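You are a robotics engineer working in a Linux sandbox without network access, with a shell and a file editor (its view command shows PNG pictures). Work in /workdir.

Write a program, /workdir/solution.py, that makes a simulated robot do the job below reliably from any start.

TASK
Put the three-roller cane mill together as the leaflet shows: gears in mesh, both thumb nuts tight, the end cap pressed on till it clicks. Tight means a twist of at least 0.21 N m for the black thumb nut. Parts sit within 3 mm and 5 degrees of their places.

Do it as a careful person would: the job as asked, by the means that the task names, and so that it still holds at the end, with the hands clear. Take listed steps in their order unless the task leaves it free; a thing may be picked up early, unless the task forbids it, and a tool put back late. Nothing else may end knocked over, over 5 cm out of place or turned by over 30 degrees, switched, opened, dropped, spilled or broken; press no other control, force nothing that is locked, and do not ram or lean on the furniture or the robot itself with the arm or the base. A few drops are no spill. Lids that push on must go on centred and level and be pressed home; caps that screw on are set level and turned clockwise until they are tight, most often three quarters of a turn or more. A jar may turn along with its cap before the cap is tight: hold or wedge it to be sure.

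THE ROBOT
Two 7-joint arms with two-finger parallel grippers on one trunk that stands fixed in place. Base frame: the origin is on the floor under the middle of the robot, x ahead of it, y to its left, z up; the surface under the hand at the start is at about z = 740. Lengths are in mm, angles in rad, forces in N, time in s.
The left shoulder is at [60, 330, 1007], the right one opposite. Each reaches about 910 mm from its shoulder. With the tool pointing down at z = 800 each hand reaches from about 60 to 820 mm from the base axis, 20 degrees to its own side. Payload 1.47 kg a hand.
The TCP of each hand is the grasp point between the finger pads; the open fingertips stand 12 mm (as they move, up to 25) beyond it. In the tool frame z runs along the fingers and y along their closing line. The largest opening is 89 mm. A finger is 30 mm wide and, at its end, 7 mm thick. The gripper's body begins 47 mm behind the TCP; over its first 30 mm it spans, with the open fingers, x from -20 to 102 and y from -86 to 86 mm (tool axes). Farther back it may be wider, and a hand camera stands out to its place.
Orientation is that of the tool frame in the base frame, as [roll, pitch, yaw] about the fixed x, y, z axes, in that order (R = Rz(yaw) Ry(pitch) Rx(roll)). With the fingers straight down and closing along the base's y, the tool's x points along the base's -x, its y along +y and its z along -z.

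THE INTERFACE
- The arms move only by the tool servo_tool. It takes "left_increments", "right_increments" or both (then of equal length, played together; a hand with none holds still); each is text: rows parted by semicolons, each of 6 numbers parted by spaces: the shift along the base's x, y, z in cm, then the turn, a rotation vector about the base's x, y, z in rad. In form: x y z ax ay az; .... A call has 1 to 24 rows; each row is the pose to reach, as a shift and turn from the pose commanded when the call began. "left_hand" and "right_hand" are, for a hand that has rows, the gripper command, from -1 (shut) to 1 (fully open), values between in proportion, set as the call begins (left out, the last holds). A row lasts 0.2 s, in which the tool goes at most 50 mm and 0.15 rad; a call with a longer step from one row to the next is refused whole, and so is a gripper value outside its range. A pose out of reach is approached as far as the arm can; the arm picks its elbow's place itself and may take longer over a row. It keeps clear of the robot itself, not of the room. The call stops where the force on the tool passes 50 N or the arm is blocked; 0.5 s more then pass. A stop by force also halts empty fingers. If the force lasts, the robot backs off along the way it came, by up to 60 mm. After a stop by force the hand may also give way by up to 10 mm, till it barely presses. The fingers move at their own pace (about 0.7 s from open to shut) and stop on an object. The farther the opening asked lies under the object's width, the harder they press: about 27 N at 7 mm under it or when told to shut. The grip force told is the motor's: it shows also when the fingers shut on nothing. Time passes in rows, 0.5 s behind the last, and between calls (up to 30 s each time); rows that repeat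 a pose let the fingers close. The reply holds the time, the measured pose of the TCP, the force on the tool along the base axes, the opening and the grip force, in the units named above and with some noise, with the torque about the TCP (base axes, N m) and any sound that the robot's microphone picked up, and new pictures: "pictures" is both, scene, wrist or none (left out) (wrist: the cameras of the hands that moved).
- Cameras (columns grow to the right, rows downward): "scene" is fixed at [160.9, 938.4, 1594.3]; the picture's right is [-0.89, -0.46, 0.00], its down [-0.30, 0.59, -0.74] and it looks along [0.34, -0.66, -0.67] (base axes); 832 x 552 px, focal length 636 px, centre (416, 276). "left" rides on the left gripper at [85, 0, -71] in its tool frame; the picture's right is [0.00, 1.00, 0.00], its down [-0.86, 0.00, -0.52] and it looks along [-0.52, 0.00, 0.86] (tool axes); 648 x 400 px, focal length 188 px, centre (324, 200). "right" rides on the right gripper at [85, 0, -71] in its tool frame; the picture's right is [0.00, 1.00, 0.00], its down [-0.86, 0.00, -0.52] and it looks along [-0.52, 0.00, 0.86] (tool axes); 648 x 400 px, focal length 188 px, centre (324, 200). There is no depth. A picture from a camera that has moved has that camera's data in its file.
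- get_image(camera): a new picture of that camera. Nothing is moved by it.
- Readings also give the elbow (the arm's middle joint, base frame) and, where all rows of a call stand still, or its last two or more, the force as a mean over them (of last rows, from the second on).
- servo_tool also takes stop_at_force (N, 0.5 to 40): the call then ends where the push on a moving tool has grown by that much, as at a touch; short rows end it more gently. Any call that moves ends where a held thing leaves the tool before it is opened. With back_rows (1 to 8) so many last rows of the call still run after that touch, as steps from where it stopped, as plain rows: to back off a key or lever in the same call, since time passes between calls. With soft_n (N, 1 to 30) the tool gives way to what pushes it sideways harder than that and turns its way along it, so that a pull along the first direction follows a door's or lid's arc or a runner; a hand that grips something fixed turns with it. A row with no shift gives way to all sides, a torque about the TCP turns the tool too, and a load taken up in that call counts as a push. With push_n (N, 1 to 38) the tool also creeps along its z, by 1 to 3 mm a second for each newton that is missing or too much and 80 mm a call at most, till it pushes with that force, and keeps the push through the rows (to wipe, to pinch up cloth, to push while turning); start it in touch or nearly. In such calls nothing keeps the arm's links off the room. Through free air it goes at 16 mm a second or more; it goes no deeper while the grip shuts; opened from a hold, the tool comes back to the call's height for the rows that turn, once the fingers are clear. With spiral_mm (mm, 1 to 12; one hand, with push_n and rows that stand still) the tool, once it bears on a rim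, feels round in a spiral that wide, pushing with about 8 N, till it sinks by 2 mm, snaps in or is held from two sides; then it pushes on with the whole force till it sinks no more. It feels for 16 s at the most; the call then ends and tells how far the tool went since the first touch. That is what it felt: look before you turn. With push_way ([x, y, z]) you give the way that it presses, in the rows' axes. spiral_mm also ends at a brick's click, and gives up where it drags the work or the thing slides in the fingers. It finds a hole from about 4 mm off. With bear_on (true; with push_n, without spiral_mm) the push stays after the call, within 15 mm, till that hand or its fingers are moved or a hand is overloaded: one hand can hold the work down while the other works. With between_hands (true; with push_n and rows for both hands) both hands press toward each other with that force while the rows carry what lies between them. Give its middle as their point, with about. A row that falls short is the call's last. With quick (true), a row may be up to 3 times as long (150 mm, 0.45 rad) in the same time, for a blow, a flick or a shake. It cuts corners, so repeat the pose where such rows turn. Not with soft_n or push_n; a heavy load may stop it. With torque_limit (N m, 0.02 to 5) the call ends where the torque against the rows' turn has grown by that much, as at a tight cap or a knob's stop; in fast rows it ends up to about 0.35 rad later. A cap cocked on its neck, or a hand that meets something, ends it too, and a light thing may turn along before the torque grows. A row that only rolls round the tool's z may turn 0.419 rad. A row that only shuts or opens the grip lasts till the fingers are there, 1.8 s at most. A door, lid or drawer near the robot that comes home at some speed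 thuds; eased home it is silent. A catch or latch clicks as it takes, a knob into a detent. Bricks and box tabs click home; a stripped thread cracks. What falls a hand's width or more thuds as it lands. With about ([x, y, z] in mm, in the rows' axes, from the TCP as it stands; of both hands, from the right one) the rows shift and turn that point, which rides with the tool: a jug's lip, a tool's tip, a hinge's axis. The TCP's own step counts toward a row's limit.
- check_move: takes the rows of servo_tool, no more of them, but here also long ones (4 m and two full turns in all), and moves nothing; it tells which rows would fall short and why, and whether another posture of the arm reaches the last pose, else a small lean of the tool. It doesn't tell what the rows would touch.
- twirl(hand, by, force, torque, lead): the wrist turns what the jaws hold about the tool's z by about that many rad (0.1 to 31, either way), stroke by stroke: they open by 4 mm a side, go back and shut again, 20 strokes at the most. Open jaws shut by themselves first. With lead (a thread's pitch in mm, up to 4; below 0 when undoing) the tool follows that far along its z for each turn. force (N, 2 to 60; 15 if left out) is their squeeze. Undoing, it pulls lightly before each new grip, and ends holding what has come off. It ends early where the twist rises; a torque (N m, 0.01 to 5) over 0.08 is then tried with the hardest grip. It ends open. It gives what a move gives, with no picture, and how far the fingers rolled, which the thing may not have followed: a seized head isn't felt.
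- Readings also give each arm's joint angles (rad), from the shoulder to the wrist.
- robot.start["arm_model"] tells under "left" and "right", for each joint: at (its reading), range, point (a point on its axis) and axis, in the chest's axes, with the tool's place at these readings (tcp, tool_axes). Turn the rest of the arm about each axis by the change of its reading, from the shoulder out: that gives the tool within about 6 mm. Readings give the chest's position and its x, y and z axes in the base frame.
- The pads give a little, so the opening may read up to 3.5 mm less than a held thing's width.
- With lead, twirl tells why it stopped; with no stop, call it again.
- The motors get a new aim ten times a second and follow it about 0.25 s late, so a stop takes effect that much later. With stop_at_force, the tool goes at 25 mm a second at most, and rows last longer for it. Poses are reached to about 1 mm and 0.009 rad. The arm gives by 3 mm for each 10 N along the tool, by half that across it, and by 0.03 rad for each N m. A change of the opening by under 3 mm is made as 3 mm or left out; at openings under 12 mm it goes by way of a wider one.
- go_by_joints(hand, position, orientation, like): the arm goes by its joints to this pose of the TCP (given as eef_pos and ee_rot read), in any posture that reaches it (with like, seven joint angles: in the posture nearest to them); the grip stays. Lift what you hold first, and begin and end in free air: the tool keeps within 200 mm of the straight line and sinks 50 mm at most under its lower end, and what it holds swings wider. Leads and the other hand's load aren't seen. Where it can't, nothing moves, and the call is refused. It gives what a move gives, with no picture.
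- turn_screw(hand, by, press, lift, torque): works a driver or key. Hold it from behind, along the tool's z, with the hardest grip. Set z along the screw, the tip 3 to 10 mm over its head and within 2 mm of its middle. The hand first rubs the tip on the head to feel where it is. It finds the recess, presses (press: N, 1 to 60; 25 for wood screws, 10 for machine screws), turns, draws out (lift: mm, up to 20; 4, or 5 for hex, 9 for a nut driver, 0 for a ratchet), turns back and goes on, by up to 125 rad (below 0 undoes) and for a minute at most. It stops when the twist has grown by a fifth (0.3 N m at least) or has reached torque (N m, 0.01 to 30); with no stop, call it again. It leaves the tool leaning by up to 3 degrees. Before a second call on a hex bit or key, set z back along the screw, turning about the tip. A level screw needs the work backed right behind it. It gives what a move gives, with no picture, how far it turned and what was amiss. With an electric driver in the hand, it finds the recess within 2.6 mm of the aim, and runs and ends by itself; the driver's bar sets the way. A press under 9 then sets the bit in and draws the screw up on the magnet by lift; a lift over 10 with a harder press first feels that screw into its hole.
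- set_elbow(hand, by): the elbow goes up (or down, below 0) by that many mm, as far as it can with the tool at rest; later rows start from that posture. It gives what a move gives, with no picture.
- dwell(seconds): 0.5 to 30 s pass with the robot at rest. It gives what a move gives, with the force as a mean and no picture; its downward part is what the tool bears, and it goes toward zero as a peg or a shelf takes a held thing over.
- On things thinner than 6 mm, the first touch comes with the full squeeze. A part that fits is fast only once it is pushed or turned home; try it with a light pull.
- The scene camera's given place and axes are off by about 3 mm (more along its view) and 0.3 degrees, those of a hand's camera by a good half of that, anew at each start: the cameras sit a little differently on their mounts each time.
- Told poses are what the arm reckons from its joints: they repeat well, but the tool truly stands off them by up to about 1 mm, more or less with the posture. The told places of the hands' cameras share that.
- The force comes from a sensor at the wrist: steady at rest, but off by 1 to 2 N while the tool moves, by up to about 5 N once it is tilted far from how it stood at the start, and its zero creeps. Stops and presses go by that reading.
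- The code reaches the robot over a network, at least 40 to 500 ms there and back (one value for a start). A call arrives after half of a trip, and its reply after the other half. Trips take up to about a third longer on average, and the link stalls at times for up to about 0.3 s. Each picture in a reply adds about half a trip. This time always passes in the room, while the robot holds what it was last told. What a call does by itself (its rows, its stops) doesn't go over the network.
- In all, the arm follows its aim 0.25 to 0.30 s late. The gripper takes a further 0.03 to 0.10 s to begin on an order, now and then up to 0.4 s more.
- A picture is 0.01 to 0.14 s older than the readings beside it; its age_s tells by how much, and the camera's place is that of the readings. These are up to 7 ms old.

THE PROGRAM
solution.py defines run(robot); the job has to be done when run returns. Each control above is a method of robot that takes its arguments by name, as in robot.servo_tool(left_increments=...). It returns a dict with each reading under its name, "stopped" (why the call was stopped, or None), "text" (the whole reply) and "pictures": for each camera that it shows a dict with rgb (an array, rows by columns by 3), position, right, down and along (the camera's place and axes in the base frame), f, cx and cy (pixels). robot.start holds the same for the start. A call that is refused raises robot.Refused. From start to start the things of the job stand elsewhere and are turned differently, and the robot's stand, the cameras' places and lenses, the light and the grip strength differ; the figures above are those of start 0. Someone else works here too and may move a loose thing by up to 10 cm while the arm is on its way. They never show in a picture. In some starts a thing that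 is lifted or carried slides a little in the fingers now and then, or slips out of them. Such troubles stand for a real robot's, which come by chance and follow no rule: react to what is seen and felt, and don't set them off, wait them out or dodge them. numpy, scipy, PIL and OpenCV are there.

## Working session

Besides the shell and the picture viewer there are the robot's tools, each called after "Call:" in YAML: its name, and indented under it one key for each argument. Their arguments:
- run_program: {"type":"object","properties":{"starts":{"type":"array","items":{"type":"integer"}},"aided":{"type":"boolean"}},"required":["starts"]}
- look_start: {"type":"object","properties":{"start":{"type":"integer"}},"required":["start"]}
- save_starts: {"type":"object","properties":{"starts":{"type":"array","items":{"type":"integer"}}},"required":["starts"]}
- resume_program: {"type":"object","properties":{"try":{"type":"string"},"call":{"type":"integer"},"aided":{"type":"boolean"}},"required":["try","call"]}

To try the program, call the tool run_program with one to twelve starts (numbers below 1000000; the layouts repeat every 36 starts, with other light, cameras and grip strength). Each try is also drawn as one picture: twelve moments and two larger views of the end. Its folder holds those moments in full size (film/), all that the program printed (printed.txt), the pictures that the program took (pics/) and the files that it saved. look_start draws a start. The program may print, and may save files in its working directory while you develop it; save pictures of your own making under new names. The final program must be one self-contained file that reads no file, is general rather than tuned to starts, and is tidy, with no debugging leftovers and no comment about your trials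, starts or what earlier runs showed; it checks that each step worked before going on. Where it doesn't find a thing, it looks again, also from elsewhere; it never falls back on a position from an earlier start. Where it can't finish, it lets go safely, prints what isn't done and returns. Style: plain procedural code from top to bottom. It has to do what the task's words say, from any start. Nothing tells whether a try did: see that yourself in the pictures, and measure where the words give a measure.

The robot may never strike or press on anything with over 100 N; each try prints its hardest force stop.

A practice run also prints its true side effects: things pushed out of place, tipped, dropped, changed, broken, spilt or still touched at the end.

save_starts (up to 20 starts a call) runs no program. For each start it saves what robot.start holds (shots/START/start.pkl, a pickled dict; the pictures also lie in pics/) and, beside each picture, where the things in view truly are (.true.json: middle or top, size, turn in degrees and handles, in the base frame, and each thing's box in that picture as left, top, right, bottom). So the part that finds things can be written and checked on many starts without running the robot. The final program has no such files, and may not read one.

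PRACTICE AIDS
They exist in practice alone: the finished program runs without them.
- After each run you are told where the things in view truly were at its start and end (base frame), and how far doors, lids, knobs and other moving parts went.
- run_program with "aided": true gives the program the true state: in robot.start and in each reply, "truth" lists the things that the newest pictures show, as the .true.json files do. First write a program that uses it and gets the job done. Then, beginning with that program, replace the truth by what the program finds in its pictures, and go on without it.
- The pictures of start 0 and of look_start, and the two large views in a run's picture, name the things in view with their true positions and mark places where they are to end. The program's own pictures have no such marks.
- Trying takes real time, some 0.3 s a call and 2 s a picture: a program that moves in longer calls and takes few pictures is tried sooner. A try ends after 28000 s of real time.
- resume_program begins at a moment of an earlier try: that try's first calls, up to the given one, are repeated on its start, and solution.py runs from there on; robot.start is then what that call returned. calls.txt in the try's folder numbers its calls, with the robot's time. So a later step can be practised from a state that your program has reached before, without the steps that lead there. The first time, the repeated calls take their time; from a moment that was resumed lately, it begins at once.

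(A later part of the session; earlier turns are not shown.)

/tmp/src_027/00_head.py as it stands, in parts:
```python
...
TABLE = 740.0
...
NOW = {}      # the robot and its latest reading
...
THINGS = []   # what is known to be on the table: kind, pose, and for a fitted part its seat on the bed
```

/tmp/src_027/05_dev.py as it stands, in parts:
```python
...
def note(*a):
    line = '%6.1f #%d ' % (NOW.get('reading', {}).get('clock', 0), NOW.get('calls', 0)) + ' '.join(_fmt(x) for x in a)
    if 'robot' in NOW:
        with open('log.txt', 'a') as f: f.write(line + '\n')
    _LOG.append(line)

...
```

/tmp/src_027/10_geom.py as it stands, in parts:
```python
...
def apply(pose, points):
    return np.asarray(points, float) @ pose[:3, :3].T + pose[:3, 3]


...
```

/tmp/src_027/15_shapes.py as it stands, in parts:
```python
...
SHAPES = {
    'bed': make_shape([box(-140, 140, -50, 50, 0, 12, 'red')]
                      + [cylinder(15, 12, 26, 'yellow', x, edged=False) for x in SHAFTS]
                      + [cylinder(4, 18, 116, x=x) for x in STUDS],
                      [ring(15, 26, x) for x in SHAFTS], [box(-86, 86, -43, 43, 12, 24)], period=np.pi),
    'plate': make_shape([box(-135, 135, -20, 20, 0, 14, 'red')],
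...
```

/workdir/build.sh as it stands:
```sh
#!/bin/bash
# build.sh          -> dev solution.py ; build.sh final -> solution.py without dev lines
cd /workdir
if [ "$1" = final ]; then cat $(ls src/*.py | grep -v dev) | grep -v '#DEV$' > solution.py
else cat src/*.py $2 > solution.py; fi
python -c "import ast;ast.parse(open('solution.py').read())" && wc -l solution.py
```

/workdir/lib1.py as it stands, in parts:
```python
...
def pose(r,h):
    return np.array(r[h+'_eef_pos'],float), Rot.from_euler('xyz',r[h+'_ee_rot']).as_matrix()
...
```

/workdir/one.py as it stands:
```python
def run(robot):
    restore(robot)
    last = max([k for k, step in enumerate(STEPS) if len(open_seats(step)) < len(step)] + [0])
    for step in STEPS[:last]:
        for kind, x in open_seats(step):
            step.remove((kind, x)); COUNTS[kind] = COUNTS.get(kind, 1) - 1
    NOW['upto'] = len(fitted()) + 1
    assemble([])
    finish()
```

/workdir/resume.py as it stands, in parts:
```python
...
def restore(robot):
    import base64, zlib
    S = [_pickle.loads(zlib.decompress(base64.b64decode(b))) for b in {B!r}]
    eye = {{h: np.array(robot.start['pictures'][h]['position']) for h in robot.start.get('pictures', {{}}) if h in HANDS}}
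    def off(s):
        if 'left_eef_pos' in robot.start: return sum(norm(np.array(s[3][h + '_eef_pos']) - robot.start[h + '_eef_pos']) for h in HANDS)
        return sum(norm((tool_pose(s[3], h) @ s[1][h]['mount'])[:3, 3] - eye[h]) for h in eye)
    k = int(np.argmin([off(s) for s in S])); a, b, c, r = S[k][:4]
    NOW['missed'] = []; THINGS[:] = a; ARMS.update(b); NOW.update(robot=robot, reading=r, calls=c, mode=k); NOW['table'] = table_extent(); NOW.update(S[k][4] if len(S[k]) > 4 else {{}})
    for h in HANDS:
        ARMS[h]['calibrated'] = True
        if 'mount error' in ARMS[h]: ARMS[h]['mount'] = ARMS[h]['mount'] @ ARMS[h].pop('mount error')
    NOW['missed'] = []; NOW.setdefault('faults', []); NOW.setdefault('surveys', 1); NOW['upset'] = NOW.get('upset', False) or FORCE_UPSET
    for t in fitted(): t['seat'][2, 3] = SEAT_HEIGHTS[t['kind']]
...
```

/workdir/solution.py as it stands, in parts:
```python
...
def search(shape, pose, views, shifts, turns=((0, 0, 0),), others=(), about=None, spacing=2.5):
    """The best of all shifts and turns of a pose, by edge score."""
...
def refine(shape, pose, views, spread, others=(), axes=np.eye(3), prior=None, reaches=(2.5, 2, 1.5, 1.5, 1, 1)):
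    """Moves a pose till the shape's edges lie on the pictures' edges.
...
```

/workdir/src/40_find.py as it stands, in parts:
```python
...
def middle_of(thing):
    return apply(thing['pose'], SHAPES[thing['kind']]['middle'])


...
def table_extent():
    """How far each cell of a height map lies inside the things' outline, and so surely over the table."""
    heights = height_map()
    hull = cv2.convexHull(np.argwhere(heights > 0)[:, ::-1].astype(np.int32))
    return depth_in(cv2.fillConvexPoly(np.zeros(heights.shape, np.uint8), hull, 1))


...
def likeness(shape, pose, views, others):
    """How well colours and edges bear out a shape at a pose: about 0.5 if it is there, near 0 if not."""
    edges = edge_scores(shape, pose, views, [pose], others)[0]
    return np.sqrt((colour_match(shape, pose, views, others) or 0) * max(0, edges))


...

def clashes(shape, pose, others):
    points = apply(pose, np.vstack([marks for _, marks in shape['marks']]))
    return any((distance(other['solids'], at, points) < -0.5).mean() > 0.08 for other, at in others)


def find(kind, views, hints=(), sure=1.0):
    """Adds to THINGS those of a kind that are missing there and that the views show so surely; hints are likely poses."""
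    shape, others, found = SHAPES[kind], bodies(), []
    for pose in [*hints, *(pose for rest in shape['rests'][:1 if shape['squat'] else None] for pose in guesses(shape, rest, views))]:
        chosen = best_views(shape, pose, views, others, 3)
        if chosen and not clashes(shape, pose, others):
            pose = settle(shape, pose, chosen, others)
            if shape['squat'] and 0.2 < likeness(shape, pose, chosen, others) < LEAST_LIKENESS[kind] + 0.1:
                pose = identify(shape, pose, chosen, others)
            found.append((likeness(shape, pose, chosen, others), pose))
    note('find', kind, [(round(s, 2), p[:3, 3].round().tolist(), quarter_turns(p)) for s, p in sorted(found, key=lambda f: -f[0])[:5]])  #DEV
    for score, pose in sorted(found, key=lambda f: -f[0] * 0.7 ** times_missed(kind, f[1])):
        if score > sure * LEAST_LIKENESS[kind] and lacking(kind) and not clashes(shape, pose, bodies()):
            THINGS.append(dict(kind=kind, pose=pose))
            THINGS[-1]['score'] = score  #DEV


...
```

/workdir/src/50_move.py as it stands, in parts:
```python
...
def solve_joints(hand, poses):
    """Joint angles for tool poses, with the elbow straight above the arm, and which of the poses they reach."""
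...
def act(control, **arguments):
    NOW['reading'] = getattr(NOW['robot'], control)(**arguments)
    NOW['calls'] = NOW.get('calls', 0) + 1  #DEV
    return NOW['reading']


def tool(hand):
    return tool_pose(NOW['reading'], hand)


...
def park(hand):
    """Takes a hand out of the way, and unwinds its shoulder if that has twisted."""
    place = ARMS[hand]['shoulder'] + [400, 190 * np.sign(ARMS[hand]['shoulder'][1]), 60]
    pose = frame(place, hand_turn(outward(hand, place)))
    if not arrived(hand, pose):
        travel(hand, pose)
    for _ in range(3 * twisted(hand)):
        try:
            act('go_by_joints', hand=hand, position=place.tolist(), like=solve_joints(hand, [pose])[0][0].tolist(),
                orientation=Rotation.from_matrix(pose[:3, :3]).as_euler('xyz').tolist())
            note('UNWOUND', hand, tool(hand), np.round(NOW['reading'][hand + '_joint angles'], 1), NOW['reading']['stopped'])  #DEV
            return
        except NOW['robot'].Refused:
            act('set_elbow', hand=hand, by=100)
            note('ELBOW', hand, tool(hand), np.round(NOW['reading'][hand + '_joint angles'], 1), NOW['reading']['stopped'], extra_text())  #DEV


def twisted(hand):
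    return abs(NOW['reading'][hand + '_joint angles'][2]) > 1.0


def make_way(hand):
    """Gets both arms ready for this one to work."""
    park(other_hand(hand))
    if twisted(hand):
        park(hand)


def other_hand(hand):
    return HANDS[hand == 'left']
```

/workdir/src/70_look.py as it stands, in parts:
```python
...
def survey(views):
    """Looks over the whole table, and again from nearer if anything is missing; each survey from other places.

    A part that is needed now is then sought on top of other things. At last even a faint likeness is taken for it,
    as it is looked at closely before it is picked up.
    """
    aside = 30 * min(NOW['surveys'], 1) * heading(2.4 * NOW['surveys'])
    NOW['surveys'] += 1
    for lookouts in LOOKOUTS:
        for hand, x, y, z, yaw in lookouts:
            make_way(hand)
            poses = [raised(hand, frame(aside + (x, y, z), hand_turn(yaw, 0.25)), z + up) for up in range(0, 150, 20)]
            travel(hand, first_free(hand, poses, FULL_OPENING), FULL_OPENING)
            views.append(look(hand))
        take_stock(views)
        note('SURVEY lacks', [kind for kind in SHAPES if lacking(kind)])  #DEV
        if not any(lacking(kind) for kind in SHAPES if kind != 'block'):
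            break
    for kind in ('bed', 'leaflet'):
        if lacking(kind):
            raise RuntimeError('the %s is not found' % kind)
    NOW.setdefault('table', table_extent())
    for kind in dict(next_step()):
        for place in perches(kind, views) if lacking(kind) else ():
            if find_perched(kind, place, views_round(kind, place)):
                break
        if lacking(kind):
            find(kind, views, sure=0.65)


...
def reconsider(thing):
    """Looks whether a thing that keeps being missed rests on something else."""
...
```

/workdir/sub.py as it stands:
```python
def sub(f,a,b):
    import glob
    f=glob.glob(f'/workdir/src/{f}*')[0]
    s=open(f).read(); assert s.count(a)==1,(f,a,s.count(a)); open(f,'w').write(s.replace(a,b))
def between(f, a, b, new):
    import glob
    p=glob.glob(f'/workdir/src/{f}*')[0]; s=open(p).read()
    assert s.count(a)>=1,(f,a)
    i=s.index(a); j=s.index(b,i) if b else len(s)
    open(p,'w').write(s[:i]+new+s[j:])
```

View /workdir/v/m.png

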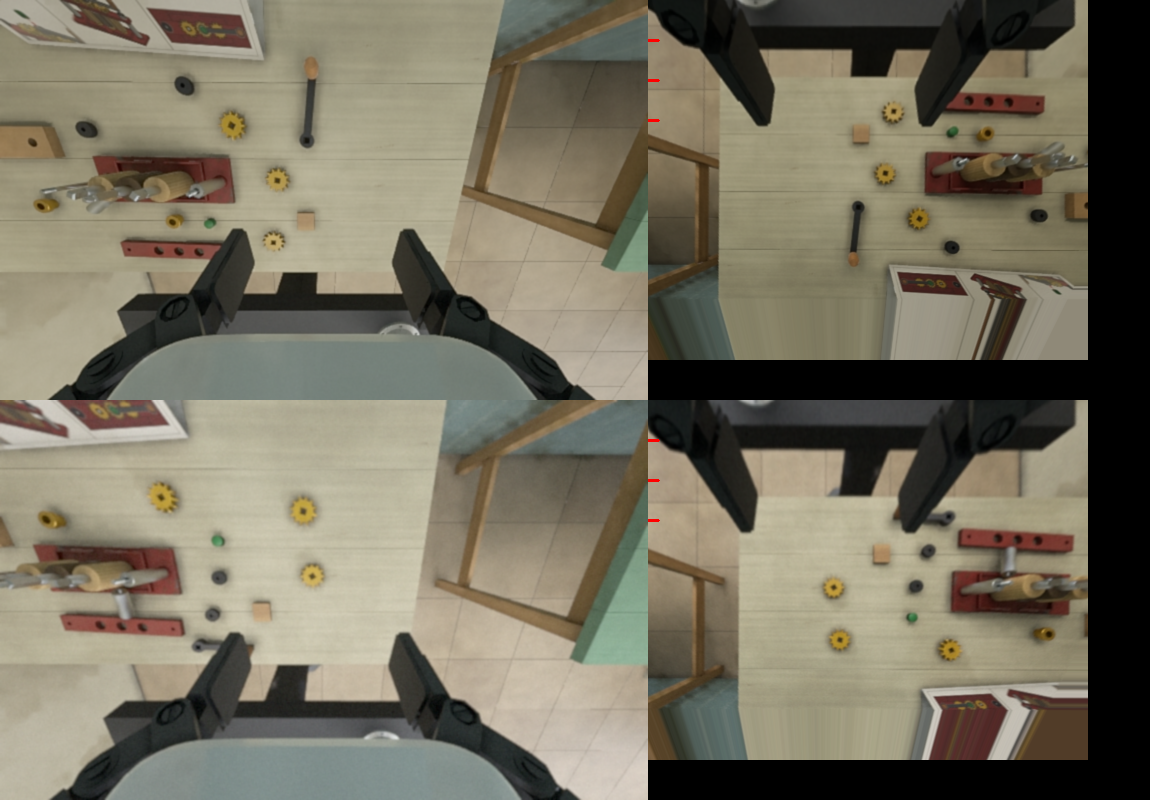

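```bash
cd /workdir; cat > t.py <<'E'
from sub import *
sub('40', """            found.append((likeness(shape, pose, chosen, others), pose))
""", """            off_table = apply(pose, shape['middle'])[0] < NOW.get('front', 0)
            found.append((likeness(shape, pose, chosen, others) * (0.65 if off_table else 1), pose))
""")
sub('70', """    NOW.setdefault('table', table_extent())
""", """    if 'table' not in NOW:
        NOW.update(table=table_extent(), front=min(middle_of(thing)[0] for thing in THINGS) - 70)
""")
sub('40', """def clashes(shape, pose, others):
    points = apply(pose, np.vstack([marks for _, marks in shape['marks']]))
    return any(""", """def clashes(shape, pose, others):
    \"\"\"Whether a shape at a pose would reach into the table or into other things.\"\"\"
    points = apply(pose, np.vstack([marks for _, marks in shape['marks']]))
    return points[:, 2].min() < TABLE - 4 or any(""")
between('50', "    for _ in range(3 * twisted(hand)):", "def twisted(hand):", '''    if twisted(hand):
        try:
            act('go_by_joints', hand=hand, position=place.tolist(), like=solve_joints(hand, [pose])[0][0].tolist(),
                orientation=Rotation.from_matrix(pose[:3, :3]).as_euler('xyz').tolist())
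            note('UNWOUND', hand, tool(hand), np.round(NOW['reading'][hand + '_joint angles'], 1), NOW['reading']['stopped'])  #DEV
        except NOW['robot'].Refused:
            print('The %s arm stays twisted for now.' % hand)


''')
E
./py t.py; sed -i "s/NOW\['missed'\] = \[\]; NOW.setdefault('faults'/NOW.setdefault('front', min(middle_of(t)[0] for t in THINGS) - 70); NOW['missed'] = []; NOW.setdefault('faults'/" resume.py; cat > t.py <<'E'
from dev import *
for k,s in SHAPES.items():
    print(k,[round(apply(r,np.vstack([m for _,m in s['marks']]))[:,2].min(),1) for r in s['rests']])
E
./py t.py
./build.sh; ./py smoke.py | tail -1 | cut -c1-80; python resume.py 027_start13:659 027_start21:673 027_start33:455 027_start25:855 027_start25:418 one.py
```

```text
bed [np.float64(1.2)]
plate [np.float64(1.4)]
leaflet [np.float64(25.0)]
rack [np.float64(1.8)]
dark roller [np.float64(20.6), np.float64(4.4)]
pale roller [np.float64(20.6), np.float64(4.4)]
block [np.float64(1.0)]
crank [np.float64(1.8), np.float64(2.1), np.float64(3.2), np.float64(3.2)]
gear [np.float64(1.2)]
bush [np.float64(13.9), np.float64(4.1), np.float64(4.0), np.float64(0.9)]
nut [np.float64(5.1), np.float64(3.3), np.float64(1.1)]
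cap [np.float64(1.4), np.float64(2.3), np.float64(3.8)]
pillar [np.float64(0.2), np.float64(2.4)]
2066 solution.py
Not done: a dark roller is not fitted; a pale roller is not fitted; a pale rolle
2095 solution.py
```

Call:
resume_program:
  try: "027_start33"
  call: 455
  aided: true

```text
start 33: the program ran to its end; ended at 1448 s after 45 calls; force stops 0; side effects: none; picture: runs/032_start33/film.png
truly, at the start (base frame, mm): red mill bed middle [581.0, 293.0, 798.0], turned -92.0 degrees; pale short roller middle [465.0, 595.0, 799.0], turned -110.0 degrees; brass bush middle [680.0, 370.0, 751.0], turned -79.0 degrees; yellow gear middle [721.0, 149.0, 746.0], turned 24.0 degrees; dark long roller middle [566.0, 514.0, 810.0], turned 71.0 degrees; brass bush middle [594.0, 772.0, 751.0], turned -104.0 degrees; yellow gear middle [697.0, -122.0, 746.0], turned -14.0 degrees; pale short roller middle [382.0, 393.0, 799.0], turned -8.0 degrees; brass bush middle [539.0, 659.0, 751.0], turned 51.0 degrees; yellow gear middle [570.0, -138.0, 746.0], turned 31.0 degrees; aluminium pillar middle [555.0, 587.0, 777.0], turned -137.0 degrees; aluminium pillar middle [433.0, 527.0, 777.0], turned 43.0 degrees; red bridge plate middle [453.0, 306.0, 747.0], turned -93.0 degrees; mill crank middle [396.0, 77.0, 767.0], turned -95.0 degrees; black thumb nut middle [479.0, 93.0, 747.0], turned 28.0 degrees; black thumb nut middle [565.0, 63.0, 747.0], turned 139.0 degrees
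truly, at the end (base frame, mm): red mill bed middle [581.0, 293.0, 798.0], turned -92.0 degrees; pale short roller middle [579.0, 245.0, 815.0], turned -178.0 degrees; brass bush middle [582.0, 342.0, 844.0], turned -124.0 degrees; yellow gear middle [721.0, 149.0, 746.0], turned 24.0 degrees; dark long roller middle [581.0, 294.0, 826.0], turned 39.0 degrees; yellow gear middle [697.0, -122.0, 746.0], turned -14.0 degrees; pale short roller middle [582.0, 342.0, 816.0], turned -25.0 degrees; yellow gear middle [570.0, -138.0, 746.0], turned 31.0 degrees; aluminium pillar middle [577.0, 176.0, 797.0], turned 162.0 degrees; aluminium pillar middle [508.0, 268.0, 764.0], turned 69.0 degrees; red bridge plate middle [581.0, 294.0, 840.0], turned -91.0 degrees; mill crank middle [396.0, 77.0, 767.0], turned -95.0 degrees; black thumb nut middle [584.0, 411.0, 853.0], turned 14.0 degrees; black thumb nut middle [565.0, 63.0, 747.0], turned 139.0 degrees; green end cap middle [641.0, 54.0, 748.0], turned -82.0 degrees; wooden roller holder middle [660.0, 600.0, 749.0], turned -90.0 degrees
Trying again: the nut is not where it was
Not done: a gear is not fitted; a gear is not fitted; a gear is not fitted; a crank is not fitted; a cap is not fitted.
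```

Call:
resume_program:
  try: "027_start21"
  call: 673
  aided: true

```text
start 21: the program ran to its end; ended at 2829 s after 246 calls; force stops 0; side effects: none; picture: runs/033_start21/film.png
truly, at the start (base frame, mm): red mill bed middle [549.0, 242.0, 798.0], turned -90.0 degrees; pale short roller middle [529.0, 437.0, 799.0], turned 64.0 degrees; brass bush middle [407.0, 726.0, 751.0], turned 129.0 degrees; yellow gear middle [696.0, 193.0, 746.0], turned 102.0 degrees; dark long roller middle [615.0, 710.0, 810.0], turned -72.0 degrees; brass bush middle [371.0, 369.0, 751.0], turned -1.0 degrees; yellow gear middle [635.0, 23.0, 746.0], turned -44.0 degrees; pale short roller middle [454.0, 562.0, 799.0], turned -12.0 degrees; brass bush middle [457.0, 465.0, 751.0], turned 130.0 degrees; yellow gear middle [517.0, -146.0, 746.0], turned -87.0 degrees; aluminium pillar middle [548.0, 509.0, 777.0], turned 131.0 degrees; aluminium pillar middle [665.0, 301.0, 777.0], turned -34.0 degrees; red bridge plate middle [346.0, 157.0, 747.0], turned -102.0 degrees; mill crank middle [436.0, 279.0, 767.0], turned -97.0 degrees; black thumb nut middle [587.0, -87.0, 747.0], turned -173.0 degrees; black thumb nut middle [639.0, 118.0, 747.0], turned 102.0 degrees
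truly, at the end (base frame, mm): red mill bed middle [549.0, 242.0, 798.0], turned -90.0 degrees; pale short roller middle [550.0, 289.0, 815.0], turned 104.0 degrees; yellow gear middle [549.0, 241.0, 863.0], turned -179.0 degrees; dark long roller middle [549.0, 241.0, 826.0], turned -90.0 degrees; brass bush middle [519.0, 13.0, 756.0], turned -120.0 degrees; yellow gear middle [550.0, 290.0, 863.0], turned -76.0 degrees; pale short roller middle [549.0, 194.0, 815.0], turned -76.0 degrees; yellow gear middle [549.0, 194.0, 862.0], turned -77.0 degrees; aluminium pillar middle [550.0, 360.0, 797.0], turned 86.0 degrees; aluminium pillar middle [549.0, 124.0, 797.0], turned -35.0 degrees; red bridge plate middle [549.0, 242.0, 841.0], turned -90.0 degrees; mill crank middle [549.0, 181.0, 897.0], turned -90.0 degrees; black thumb nut middle [549.0, 124.0, 855.0], turned 160.0 degrees; black thumb nut middle [549.0, 360.0, 855.0], turned -168.0 degrees; green end cap middle [669.0, -144.0, 748.0], turned -58.0 degrees; wooden roller holder middle [611.0, 550.0, 749.0], turned -90.0 degrees
Trying again: the fingers missed the crank
Trying again: the fingers missed the crank
Trying again: the left hand finds no hold on the crank
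Trying again: the left arm fell short
Not done: a cap is not fitted.
```

Call:
resume_program:
  try: "027_start13"
  call: 659
  aided: true

```text
start 13: the program ran to its end; ended at 3609 s after 520 calls; force stops 0; side effects: none; picture: runs/034_start13/film.png
truly, at the start (base frame, mm): red mill bed middle [527.0, 230.0, 798.0], turned -92.0 degrees; pale short roller middle [474.0, 544.0, 799.0], turned 6.0 degrees; brass bush middle [703.0, 181.0, 751.0], turned 137.0 degrees; yellow gear middle [543.0, -83.0, 746.0], turned 70.0 degrees; dark long roller middle [700.0, 350.0, 810.0], turned 127.0 degrees; brass bush middle [413.0, 563.0, 751.0], turned -91.0 degrees; yellow gear middle [628.0, -43.0, 746.0], turned 79.0 degrees; pale short roller middle [394.0, 455.0, 799.0], turned 74.0 degrees; brass bush middle [477.0, 431.0, 751.0], turned 133.0 degrees; yellow gear middle [570.0, -172.0, 746.0], turned -123.0 degrees; aluminium pillar middle [547.0, 507.0, 777.0], turned -128.0 degrees; aluminium pillar middle [335.0, 360.0, 777.0], turned 141.0 degrees; red bridge plate middle [393.0, 157.0, 747.0], turned 91.0 degrees; mill crank middle [455.0, -24.0, 771.0], turned -92.0 degrees; black thumb nut middle [659.0, 262.0, 747.0], turned -122.0 degrees; black thumb nut middle [346.0, -155.0, 747.0], turned 114.0 degrees
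truly, at the end (base frame, mm): red mill bed middle [527.0, 230.0, 798.0], turned -92.0 degrees; pale short roller middle [528.0, 277.0, 815.0], turned -77.0 degrees; yellow gear middle [529.0, 277.0, 863.0], turned 13.0 degrees; dark long roller middle [527.0, 230.0, 826.0], turned 178.0 degrees; brass bush middle [525.0, 182.0, 846.0], turned -168.0 degrees; yellow gear middle [527.0, 229.0, 863.0], turned -2.0 degrees; pale short roller middle [525.0, 182.0, 815.0], turned 13.0 degrees; yellow gear middle [525.0, 182.0, 863.0], turned -77.0 degrees; aluminium pillar middle [522.0, 112.0, 797.0], turned 170.0 degrees; aluminium pillar middle [531.0, 348.0, 797.0], turned 124.0 degrees; red bridge plate middle [526.0, 230.0, 841.0], turned 88.0 degrees; mill crank middle [591.0, 403.0, 754.0], turned -36.0 degrees; black thumb nut middle [523.0, 112.0, 855.0], turned -84.0 degrees; green end cap middle [625.0, 83.0, 748.0], turned -44.0 degrees; wooden roller holder middle [612.0, 507.0, 749.0], turned -89.0 degrees
Trying again: the crank is not where it was
Trying again: the crank is not where it was
Trying again: the fingers missed the crank
Trying again: the fingers missed the crank
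Trying again: the fingers missed the crank
Trying again: the fingers missed the crank
Trying again: the crank can be neither taken nor slid
Trying again: the crank can be neither taken nor slid
Trying again: the crank is not where it was
Trying again: the crank is not where it was
Trying again: the fingers missed the crank
Trying again: the fingers missed the crank
Trying again: the fingers missed the crank
Trying again: the crank slipped out of the fingers
Trying again: the crank slipped out of the fingers
Not done: a crank is not fitted; a cap is not fitted.
```

```bash
cd /workdir; for r in 033_start21 034_start13; do echo == $r; ./lg $r 'PERCHED|TROUBLE|STEP|SLIDE|BLOCKED|SPOT|view .*crank|held' 150; done
```

```text
== 033_start21
2201.9 #711 PERCHED crank [610.0,270.0,748.0] <616.0 217.5 746.1|-85.5 13.5 91.2> like 0.38 least 0.00 True
2217.5 #717 PERCHED crank [610.0,195.0,748.0] <617.1 241.5 769.2|86.3 31.2 -92.7> like 0.33 least 0.00 True
2234.3 #723 PERCHED crank [604.0,327.0,748.0] <585.3 342.2 648.4|-91.6 -78.1 -89.7> like 0.49 least 0.00 True
2234.3 #723 STEP crank 0 cost 15.18 left 4.00 <380.1 222.7 752.7|90.0 -1.0 124.3>
2250.7 #725 view 1 crank <377.2 227.0 751.4|90.0 -3.0 123.2> [-2.91,4.3,-1.22] like 0.40 0.51
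2255.6 #727 view 2 crank <377.6 226.6 750.7|90.0 -2.6 123.6> [0.43,-0.44,-0.72] like 0.36 0.31
2263.2 #730 TROUBLE the fingers missed the crank
2354.2 #761 STEP crank 0 cost 17.35 left 4.00 <373.7 229.8 751.5|90.0 -2.8 123.4>
2369.2 #763 view 1 crank <373.9 230.7 751.7|90.0 -4.0 122.7> [0.21,0.88,0.24] like 0.44 0.56
2374.1 #765 view 2 crank <373.8 230.4 750.6|90.0 -3.2 122.9> [-0.04,-0.31,-1.11] like 0.38 0.33
2381.6 #768 TROUBLE the fingers missed the crank
2488.4 #805 PERCHED crank [348.26,292.95,754.36] <331.0 343.4 756.0|89.8 2.4 -55.3> like 0.56 least 0.45 False
2488.4 #805 STEP crank None cost 32.71 left 4.25 <331.0 343.4 756.0|89.8 2.4 -55.3>
2504.6 #808 view 1 crank <331.0 342.2 756.5|89.8 3.6 -54.3> [0.03,-1.26,0.48] like 0.53 0.66
2504.6 #808 TROUBLE the left hand finds no hold on the crank
2603.1 #841 STEP crank None cost 31.82 left 4.25 <330.0 343.1 755.6|89.8 2.0 -54.8>
2620.9 #844 view 1 crank <330.7 342.7 755.8|89.8 1.1 -55.0> [0.74,-0.41,0.2] like 0.51 0.63
2626.0 #846 view 2 crank <330.8 342.9 755.7|89.8 2.1 -55.0> [0.04,0.22,-0.08] like 0.65 0.78
2632.7 #849 held fresh crank change [-0.98,0.32,-0.31] [0.3,0.13,0.08] share 0.56 edges 0.53
2634.9 #850 SPOT crank <367.0 26.1 741.3|0.0 5.0 60.0> <411.5 140.8 776.6|170.5 -59.4 -21.3>
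2644.4 #853 held  crank change [0.13,0.06,-2.93] [-0.02,2.12,-0.21] share 0.11 edges 0.07
2656.6 #859 STEP crank 0 cost 4.35 left 0.00 <377.5 21.4 742.5|0.0 5.4 60.5>
2667.8 #861 TROUBLE the left arm fell short
2761.4 #893 STEP crank 0 cost 3.81 left 0.00 <377.1 21.5 741.2|0.0 5.1 60.5>
2773.6 #896 view 1 crank <377.5 21.2 742.6|0.0 5.3 60.6> [0.38,-0.23,1.4] like 0.74 0.76
2777.7 #898 view 2 crank <377.4 21.2 742.0|0.0 4.9 60.6> [-0.07,-0.01,-0.52] like 0.68 0.67
2784.9 #901 held fresh crank change [-0.18,0.02,0.04] [0.08,0.07,0.24] share 0.69 edges 0.52
2800.6 #906 held  crank change [-0.13,0.12,0.08] [0.17,0.04,0.12] share 0.75 edges 0.66
2804.5 #908 held  crank change [-0.09,0.09,-0.0] [0.16,0.22,0.19] share 0.73 edges 0.63
== 034_start13
1890.5 #696 PERCHED crank [526.0,372.0,778.0] <634.9 353.8 749.1|93.6 -13.5 -178.6> like 0.39 least 0.00 False
1890.5 #696 STEP crank None cost 23.48 left 4.00 <634.9 353.8 749.1|93.6 -13.5 -178.6>
1910.4 #699 view 1 crank <640.7 354.0 747.0|93.6 -15.0 -179.1> [5.86,0.24,-2.13] like 0.48 0.56
1920.4 #702 view 2 crank <641.6 354.2 747.6|93.6 -14.6 -179.1> [0.88,0.14,0.65] like 0.24 0.24
1920.4 #702 TROUBLE the crank is not where it was
2049.9 #740 PERCHED crank [520.0,369.0,766.0] <523.0 365.5 707.2|24.5 -77.5 96.2> like 0.35 least 0.00 True
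2074.6 #748 PERCHED crank [598.0,369.0,766.0] <635.3 384.3 759.1|-108.0 -8.9 -178.3> like 0.47 least 0.00 False
2092.4 #750 view 1 crank <643.6 385.2 759.8|-108.0 -8.5 -176.7> [8.28,0.97,0.69] like 0.49 0.62
2092.4 #750 BLOCKED crank None
2092.4 #750 SLIDE crank <643.6 385.2 759.8|-108.0 -8.5 -176.7> [90.0,0.0,0.0] left
2102.4 #753 view 1 crank <642.5 385.1 762.0|-108.0 -7.8 -177.8> [-1.11,-0.17,2.2] like 0.38 0.63
2102.4 #753 TROUBLE the crank is not where it was
2230.1 #791 PERCHED crank [529.0,369.0,778.0] <633.1 384.3 746.9|-64.4 -9.2 -178.5> like 0.33 least 0.00 False
2250.8 #797 PERCHED crank [595.0,366.0,766.0] <521.8 375.6 771.1|69.2 11.4 1.5> like 0.45 least 0.00 False
2250.8 #797 STEP crank None cost 21.67 left 4.00 <521.8 375.6 771.1|69.2 11.4 1.5>
2275.9 #800 view 1 crank <520.7 375.2 770.9|69.2 10.0 1.4> [-1.12,-0.47,-0.24] like 0.39 0.43
2283.3 #802 view 2 crank <520.3 375.2 770.0|69.2 9.2 1.3> [-0.45,0.07,-0.92] like 0.35 0.44
2291.4 #804 L 2 <644.1 340.9 787.2|170.9 8.5 -90.1> err [1.41,0.53,4.62] F [-0.4,-0.1,0.8] op 15.60 0.10 STOP2 the held thing left the tool; the comma
2292.4 #805 TROUBLE the fingers missed the crank
2325.7 #817 STEP crank None cost 21.70 left 4.00 <520.3 377.2 769.1|69.2 8.9 1.8>
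2338.8 #820 view 1 crank <519.8 376.8 770.3|69.2 9.9 0.8> [-0.55,-0.47,1.29] like 0.35 0.41
2346.3 #822 view 2 crank <518.8 377.0 769.5|69.2 8.5 0.6> [-0.98,0.19,-0.82] like 0.38 0.43
2353.7 #824 L 2 <642.4 340.1 788.4|171.6 9.0 -90.6> err [1.8,-0.45,4.74] F [-0.3,0.0,0.8] op 15.20 0.00 STOP2 the held thing left the tool; the comman
2354.7 #825 TROUBLE the fingers missed the crank
2403.8 #843 PERCHED crank [583.3,369.33,765.0] <517.1 381.7 774.3|74.0 12.8 -0.2> like 0.42 least 0.50 False
2403.8 #843 STEP crank None cost 24.95 left 4.00 <521.0 381.1 770.0|69.1 9.2 1.3>
2429.9 #846 view 1 crank <520.4 380.6 772.3|69.1 10.3 -0.5> [-0.63,-0.41,2.26] like 0.38 0.43
2437.6 #848 view 2 crank <522.3 380.2 774.6|69.2 10.9 -0.2> [1.86,-0.42,2.31] like 0.33 0.25
2445.4 #850 L 2 <644.8 341.8 787.2|169.0 8.8 -92.2> err [0.75,-0.38,3.48] F [-0.5,0.2,2.2] op 15.20 1.10 STOP2 the held thing left the tool; the comma
2446.4 #851 TROUBLE the fingers missed the crank
2479.2 #863 STEP crank None cost 25.74 left 4.00 <522.2 383.0 772.9|69.1 9.0 -1.5>
2491.9 #866 view 1 crank <523.8 380.0 775.5|69.1 10.5 -0.5> [1.62,-3.01,2.58] like 0.37 0.42
2500.6 #868 view 2 crank <523.2 380.2 774.4|69.1 10.2 -0.7> [-0.68,0.24,-1.03] like 0.30 0.24
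2508.8 #870 L 2 <645.7 339.9 786.8|169.9 8.9 -92.6> err [1.17,-1.33,1.87] F [0.3,0.0,1.9] op 15.20 0.00 STOP2 the held thing left the tool; the comman
2509.8 #871 TROUBLE the fingers missed the crank
2542.8 #883 TROUBLE the crank can be neither taken nor slid
2667.9 #919 PERCHED crank [532.0,378.0,784.0] <634.6 384.4 745.2|-57.4 -8.5 179.3> like 0.32 least 0.00 False
2689.3 #925 PERCHED crank [619.0,372.0,760.0] <524.9 382.0 773.4|67.8 19.1 -2.0> like 0.40 least 0.00 False
2706.7 #927 view 1 crank <524.9 381.4 774.2|67.8 18.3 -0.8> [0.09,-0.59,0.73] like 0.48 0.63
2706.7 #927 BLOCKED crank None
2706.7 #927 TROUBLE the crank can be neither taken nor slid
2829.9 #964 PERCHED crank [526.0,378.0,778.0] <533.0 366.2 707.2|-9.2 -72.9 93.8> like 0.42 least 0.00 True
2851.6 #970 PERCHED crank [619.0,372.0,760.0] <539.5 357.0 771.3|-92.3 11.0 -1.1> like 0.40 least 0.00 False
2870.4 #972 view 1 crank <542.9 357.0 770.9|-92.3 11.1 -1.0> [3.37,0.0,-0.38] like 0.45 0.60
2870.4 #972 TROUBLE the crank is not where it was
2998.0 #1010 PERCHED crank [529.0,378.0,778.0] <622.2 355.3 751.0|94.4 -15.4 179.1> like 0.36 least 0.00 False
2998.0 #1010 STEP crank None cost 32.09 left 4.00 <622.2 355.3 751.0|94.4 -15.4 179.1>
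3019.9 #1013 view 1 crank <621.9 355.8 750.6|94.4 -15.5 179.2> [-0.38,0.52,-0.42] like 0.46 0.56
3027.3 #1015 view 2 crank <621.9 355.9 751.2|94.4 -15.1 179.3> [-0.01,0.07,0.56] like 0.24 0.30
3027.3 #1015 TROUBLE the crank is not where it was
3162.2 #1053 PERCHED crank [529.0,378.0,778.0] <631.4 355.9 751.1|90.4 -13.0 179.3> like 0.36 least 0.00 False
3162.2 #1053 STEP crank None cost 33.33 left 4.00 <631.4 355.9 751.1|90.4 -13.0 179.3>
3183.0 #1056 view 1 crank <635.2 356.2 752.2|90.4 -12.5 178.7> [3.76,0.23,1.11] like 0.45 0.55
3190.3 #1058 view 2 crank <635.1 356.0 751.4|90.4 -11.6 178.8> [-0.05,-0.17,-0.78] like 0.35 0.34
3198.3 #1061 TROUBLE the fingers missed the crank
3231.6 #1073 SLIDE crank <633.2 357.9 752.7|90.4 -11.2 -179.6> [-83.15,34.44,0.0] left
3246.9 #1076 view 1 crank <631.7 356.9 752.9|90.4 -11.3 179.9> [-1.56,-1.03,0.23] like 0.35 0.53
3253.2 #1077 TROUBLE the fingers missed the crank
3288.4 #1090 STEP crank None cost 32.62 left 4.00 <631.2 356.1 755.7|90.4 -7.4 -178.5>
3298.9 #1092 view 1 crank <628.6 354.8 758.8|90.4 -5.6 -179.3> [-2.59,-1.23,3.12] like 0.39 0.52
3308.9 #1095 view 2 crank <628.6 354.8 757.4|90.4 -6.3 -179.3> [-0.01,-0.02,-1.39] like 0.31 0.32
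3317.0 #1098 TROUBLE the fingers missed the crank
3449.0 #1135 PERCHED crank [511.0,372.0,778.0] <500.3 347.9 711.4|75.8 -70.5 103.4> like 0.31 least 0.00 True
3470.7 #1141 PERCHED crank [589.0,381.0,760.0] <503.9 373.8 766.2|67.5 10.4 11.9> like 0.48 least 0.00 False
3470.7 #1141 STEP crank None cost 36.26 left 4.00 <503.9 373.8 766.2|67.5 10.4 11.9>
3497.0 #1144 view 1 crank <505.4 373.2 770.2|67.6 12.0 12.3> [1.47,-0.63,3.97] like 0.39 0.44
3506.1 #1146 view 2 crank <505.4 373.1 770.1|67.6 11.8 12.3> [-0.04,-0.04,-0.06] like 0.36 0.39
3513.6 #1149 held fresh crank change [-0.09,-0.01,0.23] [-0.24,-0.03,0.36] share 0.38 edges 0.42
3515.2 #1150 SPOT crank <388.0 -27.9 741.3|0.0 5.0 60.0> <434.6 85.7 777.9|170.5 -59.5 -21.9>
3520.6 #1151 L 41 <632.2 363.3 889.1|167.9 7.2 -79.0> err [197.67,277.69,86.69] F [-0.2,-0.2,1.1] op 14.80 0.00 STOP5 the held thing left the tool; th
3520.6 #1151 TROUBLE the crank slipped out of the fingers
3554.8 #1164 STEP crank 0 cost 34.31 left 4.25 <505.1 390.3 755.0|90.0 1.8 0.9>
3577.0 #1167 view 1 crank <504.2 390.3 755.9|90.0 1.5 0.5> [-0.89,-0.03,0.86] like 0.57 0.65
3587.1 #1170 view 2 crank <504.1 390.4 755.6|90.0 2.3 0.6> [-0.1,0.08,-0.27] like 0.45 0.34
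3594.1 #1173 held fresh crank change [-0.36,-0.06,-0.03] [0.03,-0.01,0.22] share 0.54 edges 0.49
3595.6 #1174 SPOT crank <437.5 427.6 754.9|90.0 1.5 60.0> <534.4 508.1 766.7|178.7 0.3 -30.3>
3598.3 #1175 L 28 <623.7 346.8 871.2|177.8 0.1 -89.4> err [88.9,-161.3,80.18] F [-0.2,-0.5,1.2] op 14.80 0.10 STOP6 the held thing left the tool; the 
3598.3 #1175 TROUBLE the crank slipped out of the fingers
```

```bash
cd /workdir; cat > t.py <<'E'
import re,glob
p=glob.glob('src/70*')[0]; s=open(p).read()
s=s.replace('pose, share = refine(','pose, _ = refine(').replace(" 'share', share,",'').replace(', share, edge_scores',', edge_scores')
open(p,'w').write(s)
E
python t.py; grep -n share src/70*; ./build.sh final; python -m pyflakes solution.py 2>&1 | head; cat > t.py <<'E'
import ast,re,collections
s=open('solution.py').read(); T=ast.parse(s)
names=collections.Counter(n.id for n in ast.walk(T) if isinstance(n,ast.Name) and isinstance(n.ctx,ast.Load))
for n in T.body:
    if isinstance(n,ast.FunctionDef):
        if not names[n.name]: print('unused fn',n.name)
        st={m.id for m in ast.walk(n) if isinstance(m,ast.Name) and isinstance(m.ctx,ast.Store)}|{a.arg for a in n.args.args}
        ld={m.id for m in ast.walk(n) if isinstance(m,ast.Name) and isinstance(m.ctx,ast.Load)}
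        if st-ld-{'_'}: print('unused var',n.name,st-ld-{'_'})
    elif isinstance(n,ast.Assign):
        for m in ast.walk(n.targets[0]):
            if isinstance(m,ast.Name) and not names[m.id]: print('unused const',m.id)
import builtins
defined={n.name for n in ast.walk(T) if isinstance(n,ast.FunctionDef)}|{m.id for m in ast.walk(T) if isinstance(m,ast.Name) and isinstance(m.ctx,ast.Store)}|{a.arg for a in ast.walk(T) if isinstance(a,ast.arg)}|{'cv2','np','inv','norm','Rotation','trouble'}|set(dir(builtins))
print('undefined',set(names)-defined)
for i,l in enumerate(s.split('\n')):
    if len(l)>130: print(i+1,len(l),l.strip()[:60])
print([l for l in s.split('\n') if re.search(r'note\(|dev_|open\(|DEV|truth|pickle',l)])
print(re.findall(r'\n{4,}',s).__len__())
E
python t.py
```

```text
1980 solution.py
python3.13: No module named pyflakes
unused var plan_of {'total'}
unused fn run
undefined set()
465 131 return dict(make_view(picture, at @ ARMS[hand]['mount']), to
725 134 return points[:, 2].min() < TABLE - 4 or any((distance(other
731 133 for pose in [*hints, *(pose for rest in shape['rests'][:1 if
749 135 fits = np.array([(cv2.blur(plan, (size, size)) - 0.5 * cv2.b
762 134 moves[1:, :3, :3] = Rotation.from_rotvec(dice.normal(size=(c
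965 132 risk = 40 + part[:, 2] - TABLE + 100 * (heights[cells_of(par
1095 131 LANDINGS.update({kind: [(0, sign * pitch, 0) for pitch in pi
1278 137 if other is not thing and other['kind'] in HOLDS and distanc
1323 134 cost = min(cost, *(hold['cost'] + 4 * (hand != builder()) + 
1439 131 solids += [dict(solid, mid=apply(thing['seat'], solid['mid']
1537 131 poses = [frame(target + UP * height - turn @ ARMS[hand]['mou
1639 132 for via in (frame(start[:3, 3] + shift * [1, 1, 0.5], goal[:
[]
0
```

```bash
cd /workdir; cp solution.py /tmp/final_a.py; awk 'length>120{c++} END{print c}' solution.py; awk 'length>120{print NR": "$0}' solution.py
```

```text
55
150:         near = np.flatnonzero(part * (part * squares - 2 * rays @ middle) + middle @ middle < (shape['radius'] + 3) ** 2)
204:     return dict(dict(period=0.0, shiny=False, ends=[np.eye(4)]), solids=solids, lines=list(lines), cloud=points, marks=marks,
230:     sheet = make_shape([box(21, 70, -194, -57, -1, 0, 'red'), box(0, 300, -210.5, 210.5, -1, 0, 'steel')], period=2 * np.pi)
243:     'rack': make_shape([box(-110, 110, -30, 30, 0, 18, 'wood')], [ring(8.3, 18, x) for x in (-80, 0, 80)], period=np.pi),
257:     'pillar': make_shape([cylinder(11.3, z, z + 2, 'steel', edged=False) for z in (72, 0)] + [cylinder(11.9, 0.7, 73.3, 'steel')],
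280: STEPS = [[('dark roller', 0), ('pale roller', -48), ('pale roller', 48)], [('pillar', x) for x in STUDS], [('plate', 0)],
452:     """Finds from the open fingers in its picture where a hand's camera sits, and notes whether they were plain to see."""
455:     pose, _ = search(shape, tool_pose(reading, hand), [told], shift_grid(steps(6, 0.75), steps(6, 0.75), steps(15, 1.5), axes))
465:     return dict(make_view(picture, at @ ARMS[hand]['mount']), tool=at, hand=[(hand_screen(reading[hand + '_opening']), at)] + load)
492: PLAN = np.stack(np.meshgrid(np.arange(205, 960, PLAN_STEP), np.arange(-450, 900, PLAN_STEP), [TABLE], indexing='ij'), -1)[:, :, 0]
521:     return [(kind, x) for kind, x in step if not any(t['kind'] == kind and abs(t['seat'][0, 3] - x) < 9 for t in fitted())]
591:             cells = np.array([[0, PLAN_STEP, PLAN[0, 0, 0]], [PLAN_STEP, 0, PLAN[0, 0, 1]], [0, 0, TABLE + height], [0, 0, 1]])
619:     return tuple(np.clip(np.rint((points[..., k] - PLAN[0, 0, k]) * (2 / PLAN_STEP)).astype(int), 0, 2 * PLAN.shape[k] - 1)
725:     return points[:, 2].min() < TABLE - 4 or any((distance(other['solids'], at, points) < -0.5).mean() > 0.08 for other, at in others)
729:     """Adds to THINGS those of a kind that are missing there and that the views show so surely; hints are likely poses."""
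731:     for pose in [*hints, *(pose for rest in shape['rests'][:1 if shape['squat'] else None] for pose in guesses(shape, rest, views))]:
749:     fits = np.array([(cv2.blur(plan, (size, size)) - 0.5 * cv2.blur(plan, (3 * size, 3 * size))) * (beside > 0) * (level < beside + 40)
762:     moves[1:, :3, :3] = Rotation.from_rotvec(dice.normal(size=(count - 1, 3)) * reach / norm(shape['cloud'].std(0)) / 1.5).as_matrix()
763:     moves[1:, :3, 3] = shape['middle'] - moves[1:, :3, :3] @ shape['middle'] + dice.normal(size=(count - 1, 3)) * reach / 1.5
768:     """Fits a part near a place however it is turned: from many starts by its colours, and the best of them by its edges."""
769:     dice, marks = np.random.default_rng(0), [(stuff, points[::len(points) // 25 + 1]) for stuff, points in shape['marks']]
770:     poses = np.array([frame(place, turn) @ frame(-marks[0][1].mean(0)) for turn in Rotation.random(150, dice).as_matrix()])
771:     maps = [(view, stuff_maps(view)[stuff] * (pixel_worth(view, stuff) > 0), points) for view in views for stuff, points in marks]
774:         scores = sum(sample(chances, project(view, points @ tries[..., :3, :3].swapaxes(2, 3) + tries[..., None, :3, 3])).mean(2)
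835:     joints[:, 6] = np.arctan2(twist[:, 1, 0] - twist[:, 0, 1], twist[:, 0, 0] + twist[:, 1, 1]) * (axes[0, 6] @ now[0, :3, 2])
841:         change = (moves @ np.linalg.solve(moves.transpose(0, 2, 1) @ moves + 2e-3 * np.eye(6), error[..., None]))[..., 0]
925:         path += [frame(last[:3, 3] + shift * k / count, rot(turn * k / count) @ last[:3, :3]) for k in range(1, count + 1)]
929:         rows = [np.r_[(pose - path[k])[:3, 3] / 10, rot_vector(pose[:3, :3] @ path[k][:3, :3].T)] for pose in path[k + 1:k + 25]]
965:         risk = 40 + part[:, 2] - TABLE + 100 * (heights[cells_of(part)] > 0) + 10 * np.maximum(0, 20 - NOW['table'][cells_of(part)])
984:     up, down = ([raised(hand, pose, z) for z in np.linspace(pose[2, 3], top[2, 3], int((top - pose)[2, 3] / 45) + 2)[1:]]
993:     if follow(hand, path + descent * (not tight), step, opening) or tight and follow(hand, descent, 10, stop_at_force=12):
1095: LANDINGS.update({kind: [(0, sign * pitch, 0) for pitch in pitches for sign in (1, -1)[:1 + (0 < pitch < 3)]] for kind, pitches in (
1097:     ('bush', (0, 0.42, np.pi / 2, 1.21, np.pi)), ('nut', (0, 0.6, np.pi / 2, np.pi)), ('cap', (0, 0.6, np.pi / 2, 1.77, np.pi)))})
1107:     return [pose @ end @ frame(turn=UP * a) for end in ends for a in np.arange(0, 2 * np.pi - 0.01, period or np.pi / 12)]
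1132:                       + 0.7 * np.abs(joints[:, 4]) + 3 * np.maximum(0, joints[:, 3] - 2.7) + 20 * np.abs(poses[fit, 2, 1])
1178:     costs = costs_of(hand, hold, seats, rooms, max(mate_height(seats[0]) + 15, mate_height(seats[0], 45)) - seats[0][2, 3])
1209:         if at[2, 2] < -0.35 and abs(at[2, 1]) < 0.1 and apply(at, hand_cloud(hold['width'] + SPARE_OPENING))[:, 2].min() > 0:
1217:     holds = [hold for hold in HOLDS[kind] if any(quarter_turns(pose) < left for pose in landings(hold, kind))] or HOLDS[kind][:1]
1244:         least = REGRIP * (1 + 2 * quarter_turns(landing)) + (0 < quarter_turns(landing) * abs(lean_of(landing) - np.pi / 2) < 1)
1278:         if other is not thing and other['kind'] in HOLDS and distance(SHAPES[other['kind']]['solids'], other['pose'], points).min() < 70:
1288:     """The shifts by which a thing can slide over the table and meet nothing; one that rolls goes along its axis only."""
1295:         if max(met) == met[0] and not met[-1] and NOW['table'][cells_of(middle + by)] >= min(20, NOW['table'][cells_of(middle)]):
1323:                 cost = min(cost, *(hold['cost'] + 4 * (hand != builder()) + best_pick(hand, hold, moved, rooms)[0] for hand in HANDS))
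1333:     [('right', 570, -130, 1060, 0), ('left', 540, 110, 1060, 0), ('left', 600, 400, 1060, 0), ('left', 520, 650, 1060, 0)],
1334:     [('right', 380, -200, 980, 0), ('right', 650, -300, 980, 0), ('right', 640, -40, 980, 0.6), ('left', 360, 60, 980, -0.7),
1335:      ('left', 640, 200, 980, -0.6), ('left', 360, 330, 980, 0), ('left', 690, 450, 980, 0.2), ('left', 370, 640, 980, 0.7),
1357:             THINGS.append(dict(kind='block', pose=upright(*apply(crank['pose'], [108, 0, 0])[:2], TABLE, yaw_of(crank['pose']))))
1399:     """Adds to THINGS a part that lies anyhow at a place, if the views show it with that likeness. Returns whether they do."""
1439:         solids += [dict(solid, mid=apply(thing['seat'], solid['mid']), edged=solid['edged'] and firm) for solid in shape['solids']]
1508:     pose, _ = refine(shape, pose, [view], [0.2, 0.2, 2, 0, 0, 0.03 * (shape['period'] > 0)], others, reaches=(1.5, 1, 1))
1537:     poses = [frame(target + UP * height - turn @ ARMS[hand]['mount'][:3, 3], turn) for turn in [turn] * (turn is not None) + turns]
1639:         for via in (frame(start[:3, 3] + shift * [1, 1, 0.5], goal[:3, :3]), frame(start[:3, 3] + shift * [1, 1, 0], goal[:3, :3])):
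1640:             path = [frame(start[:3, 3] + (via - start)[:3, 3] * k, rot(turn * k) @ start[:3, :3]) for k in np.linspace(0, 1, 12)]
1879:     """Looks closely at a thing that seems to offer no hold. If that is so, a neighbour is moved or the thing slid out."""
1944:     """Works through the leaflet's steps. After a mishap it looks everything over; it gives up when it gets no further."""
```

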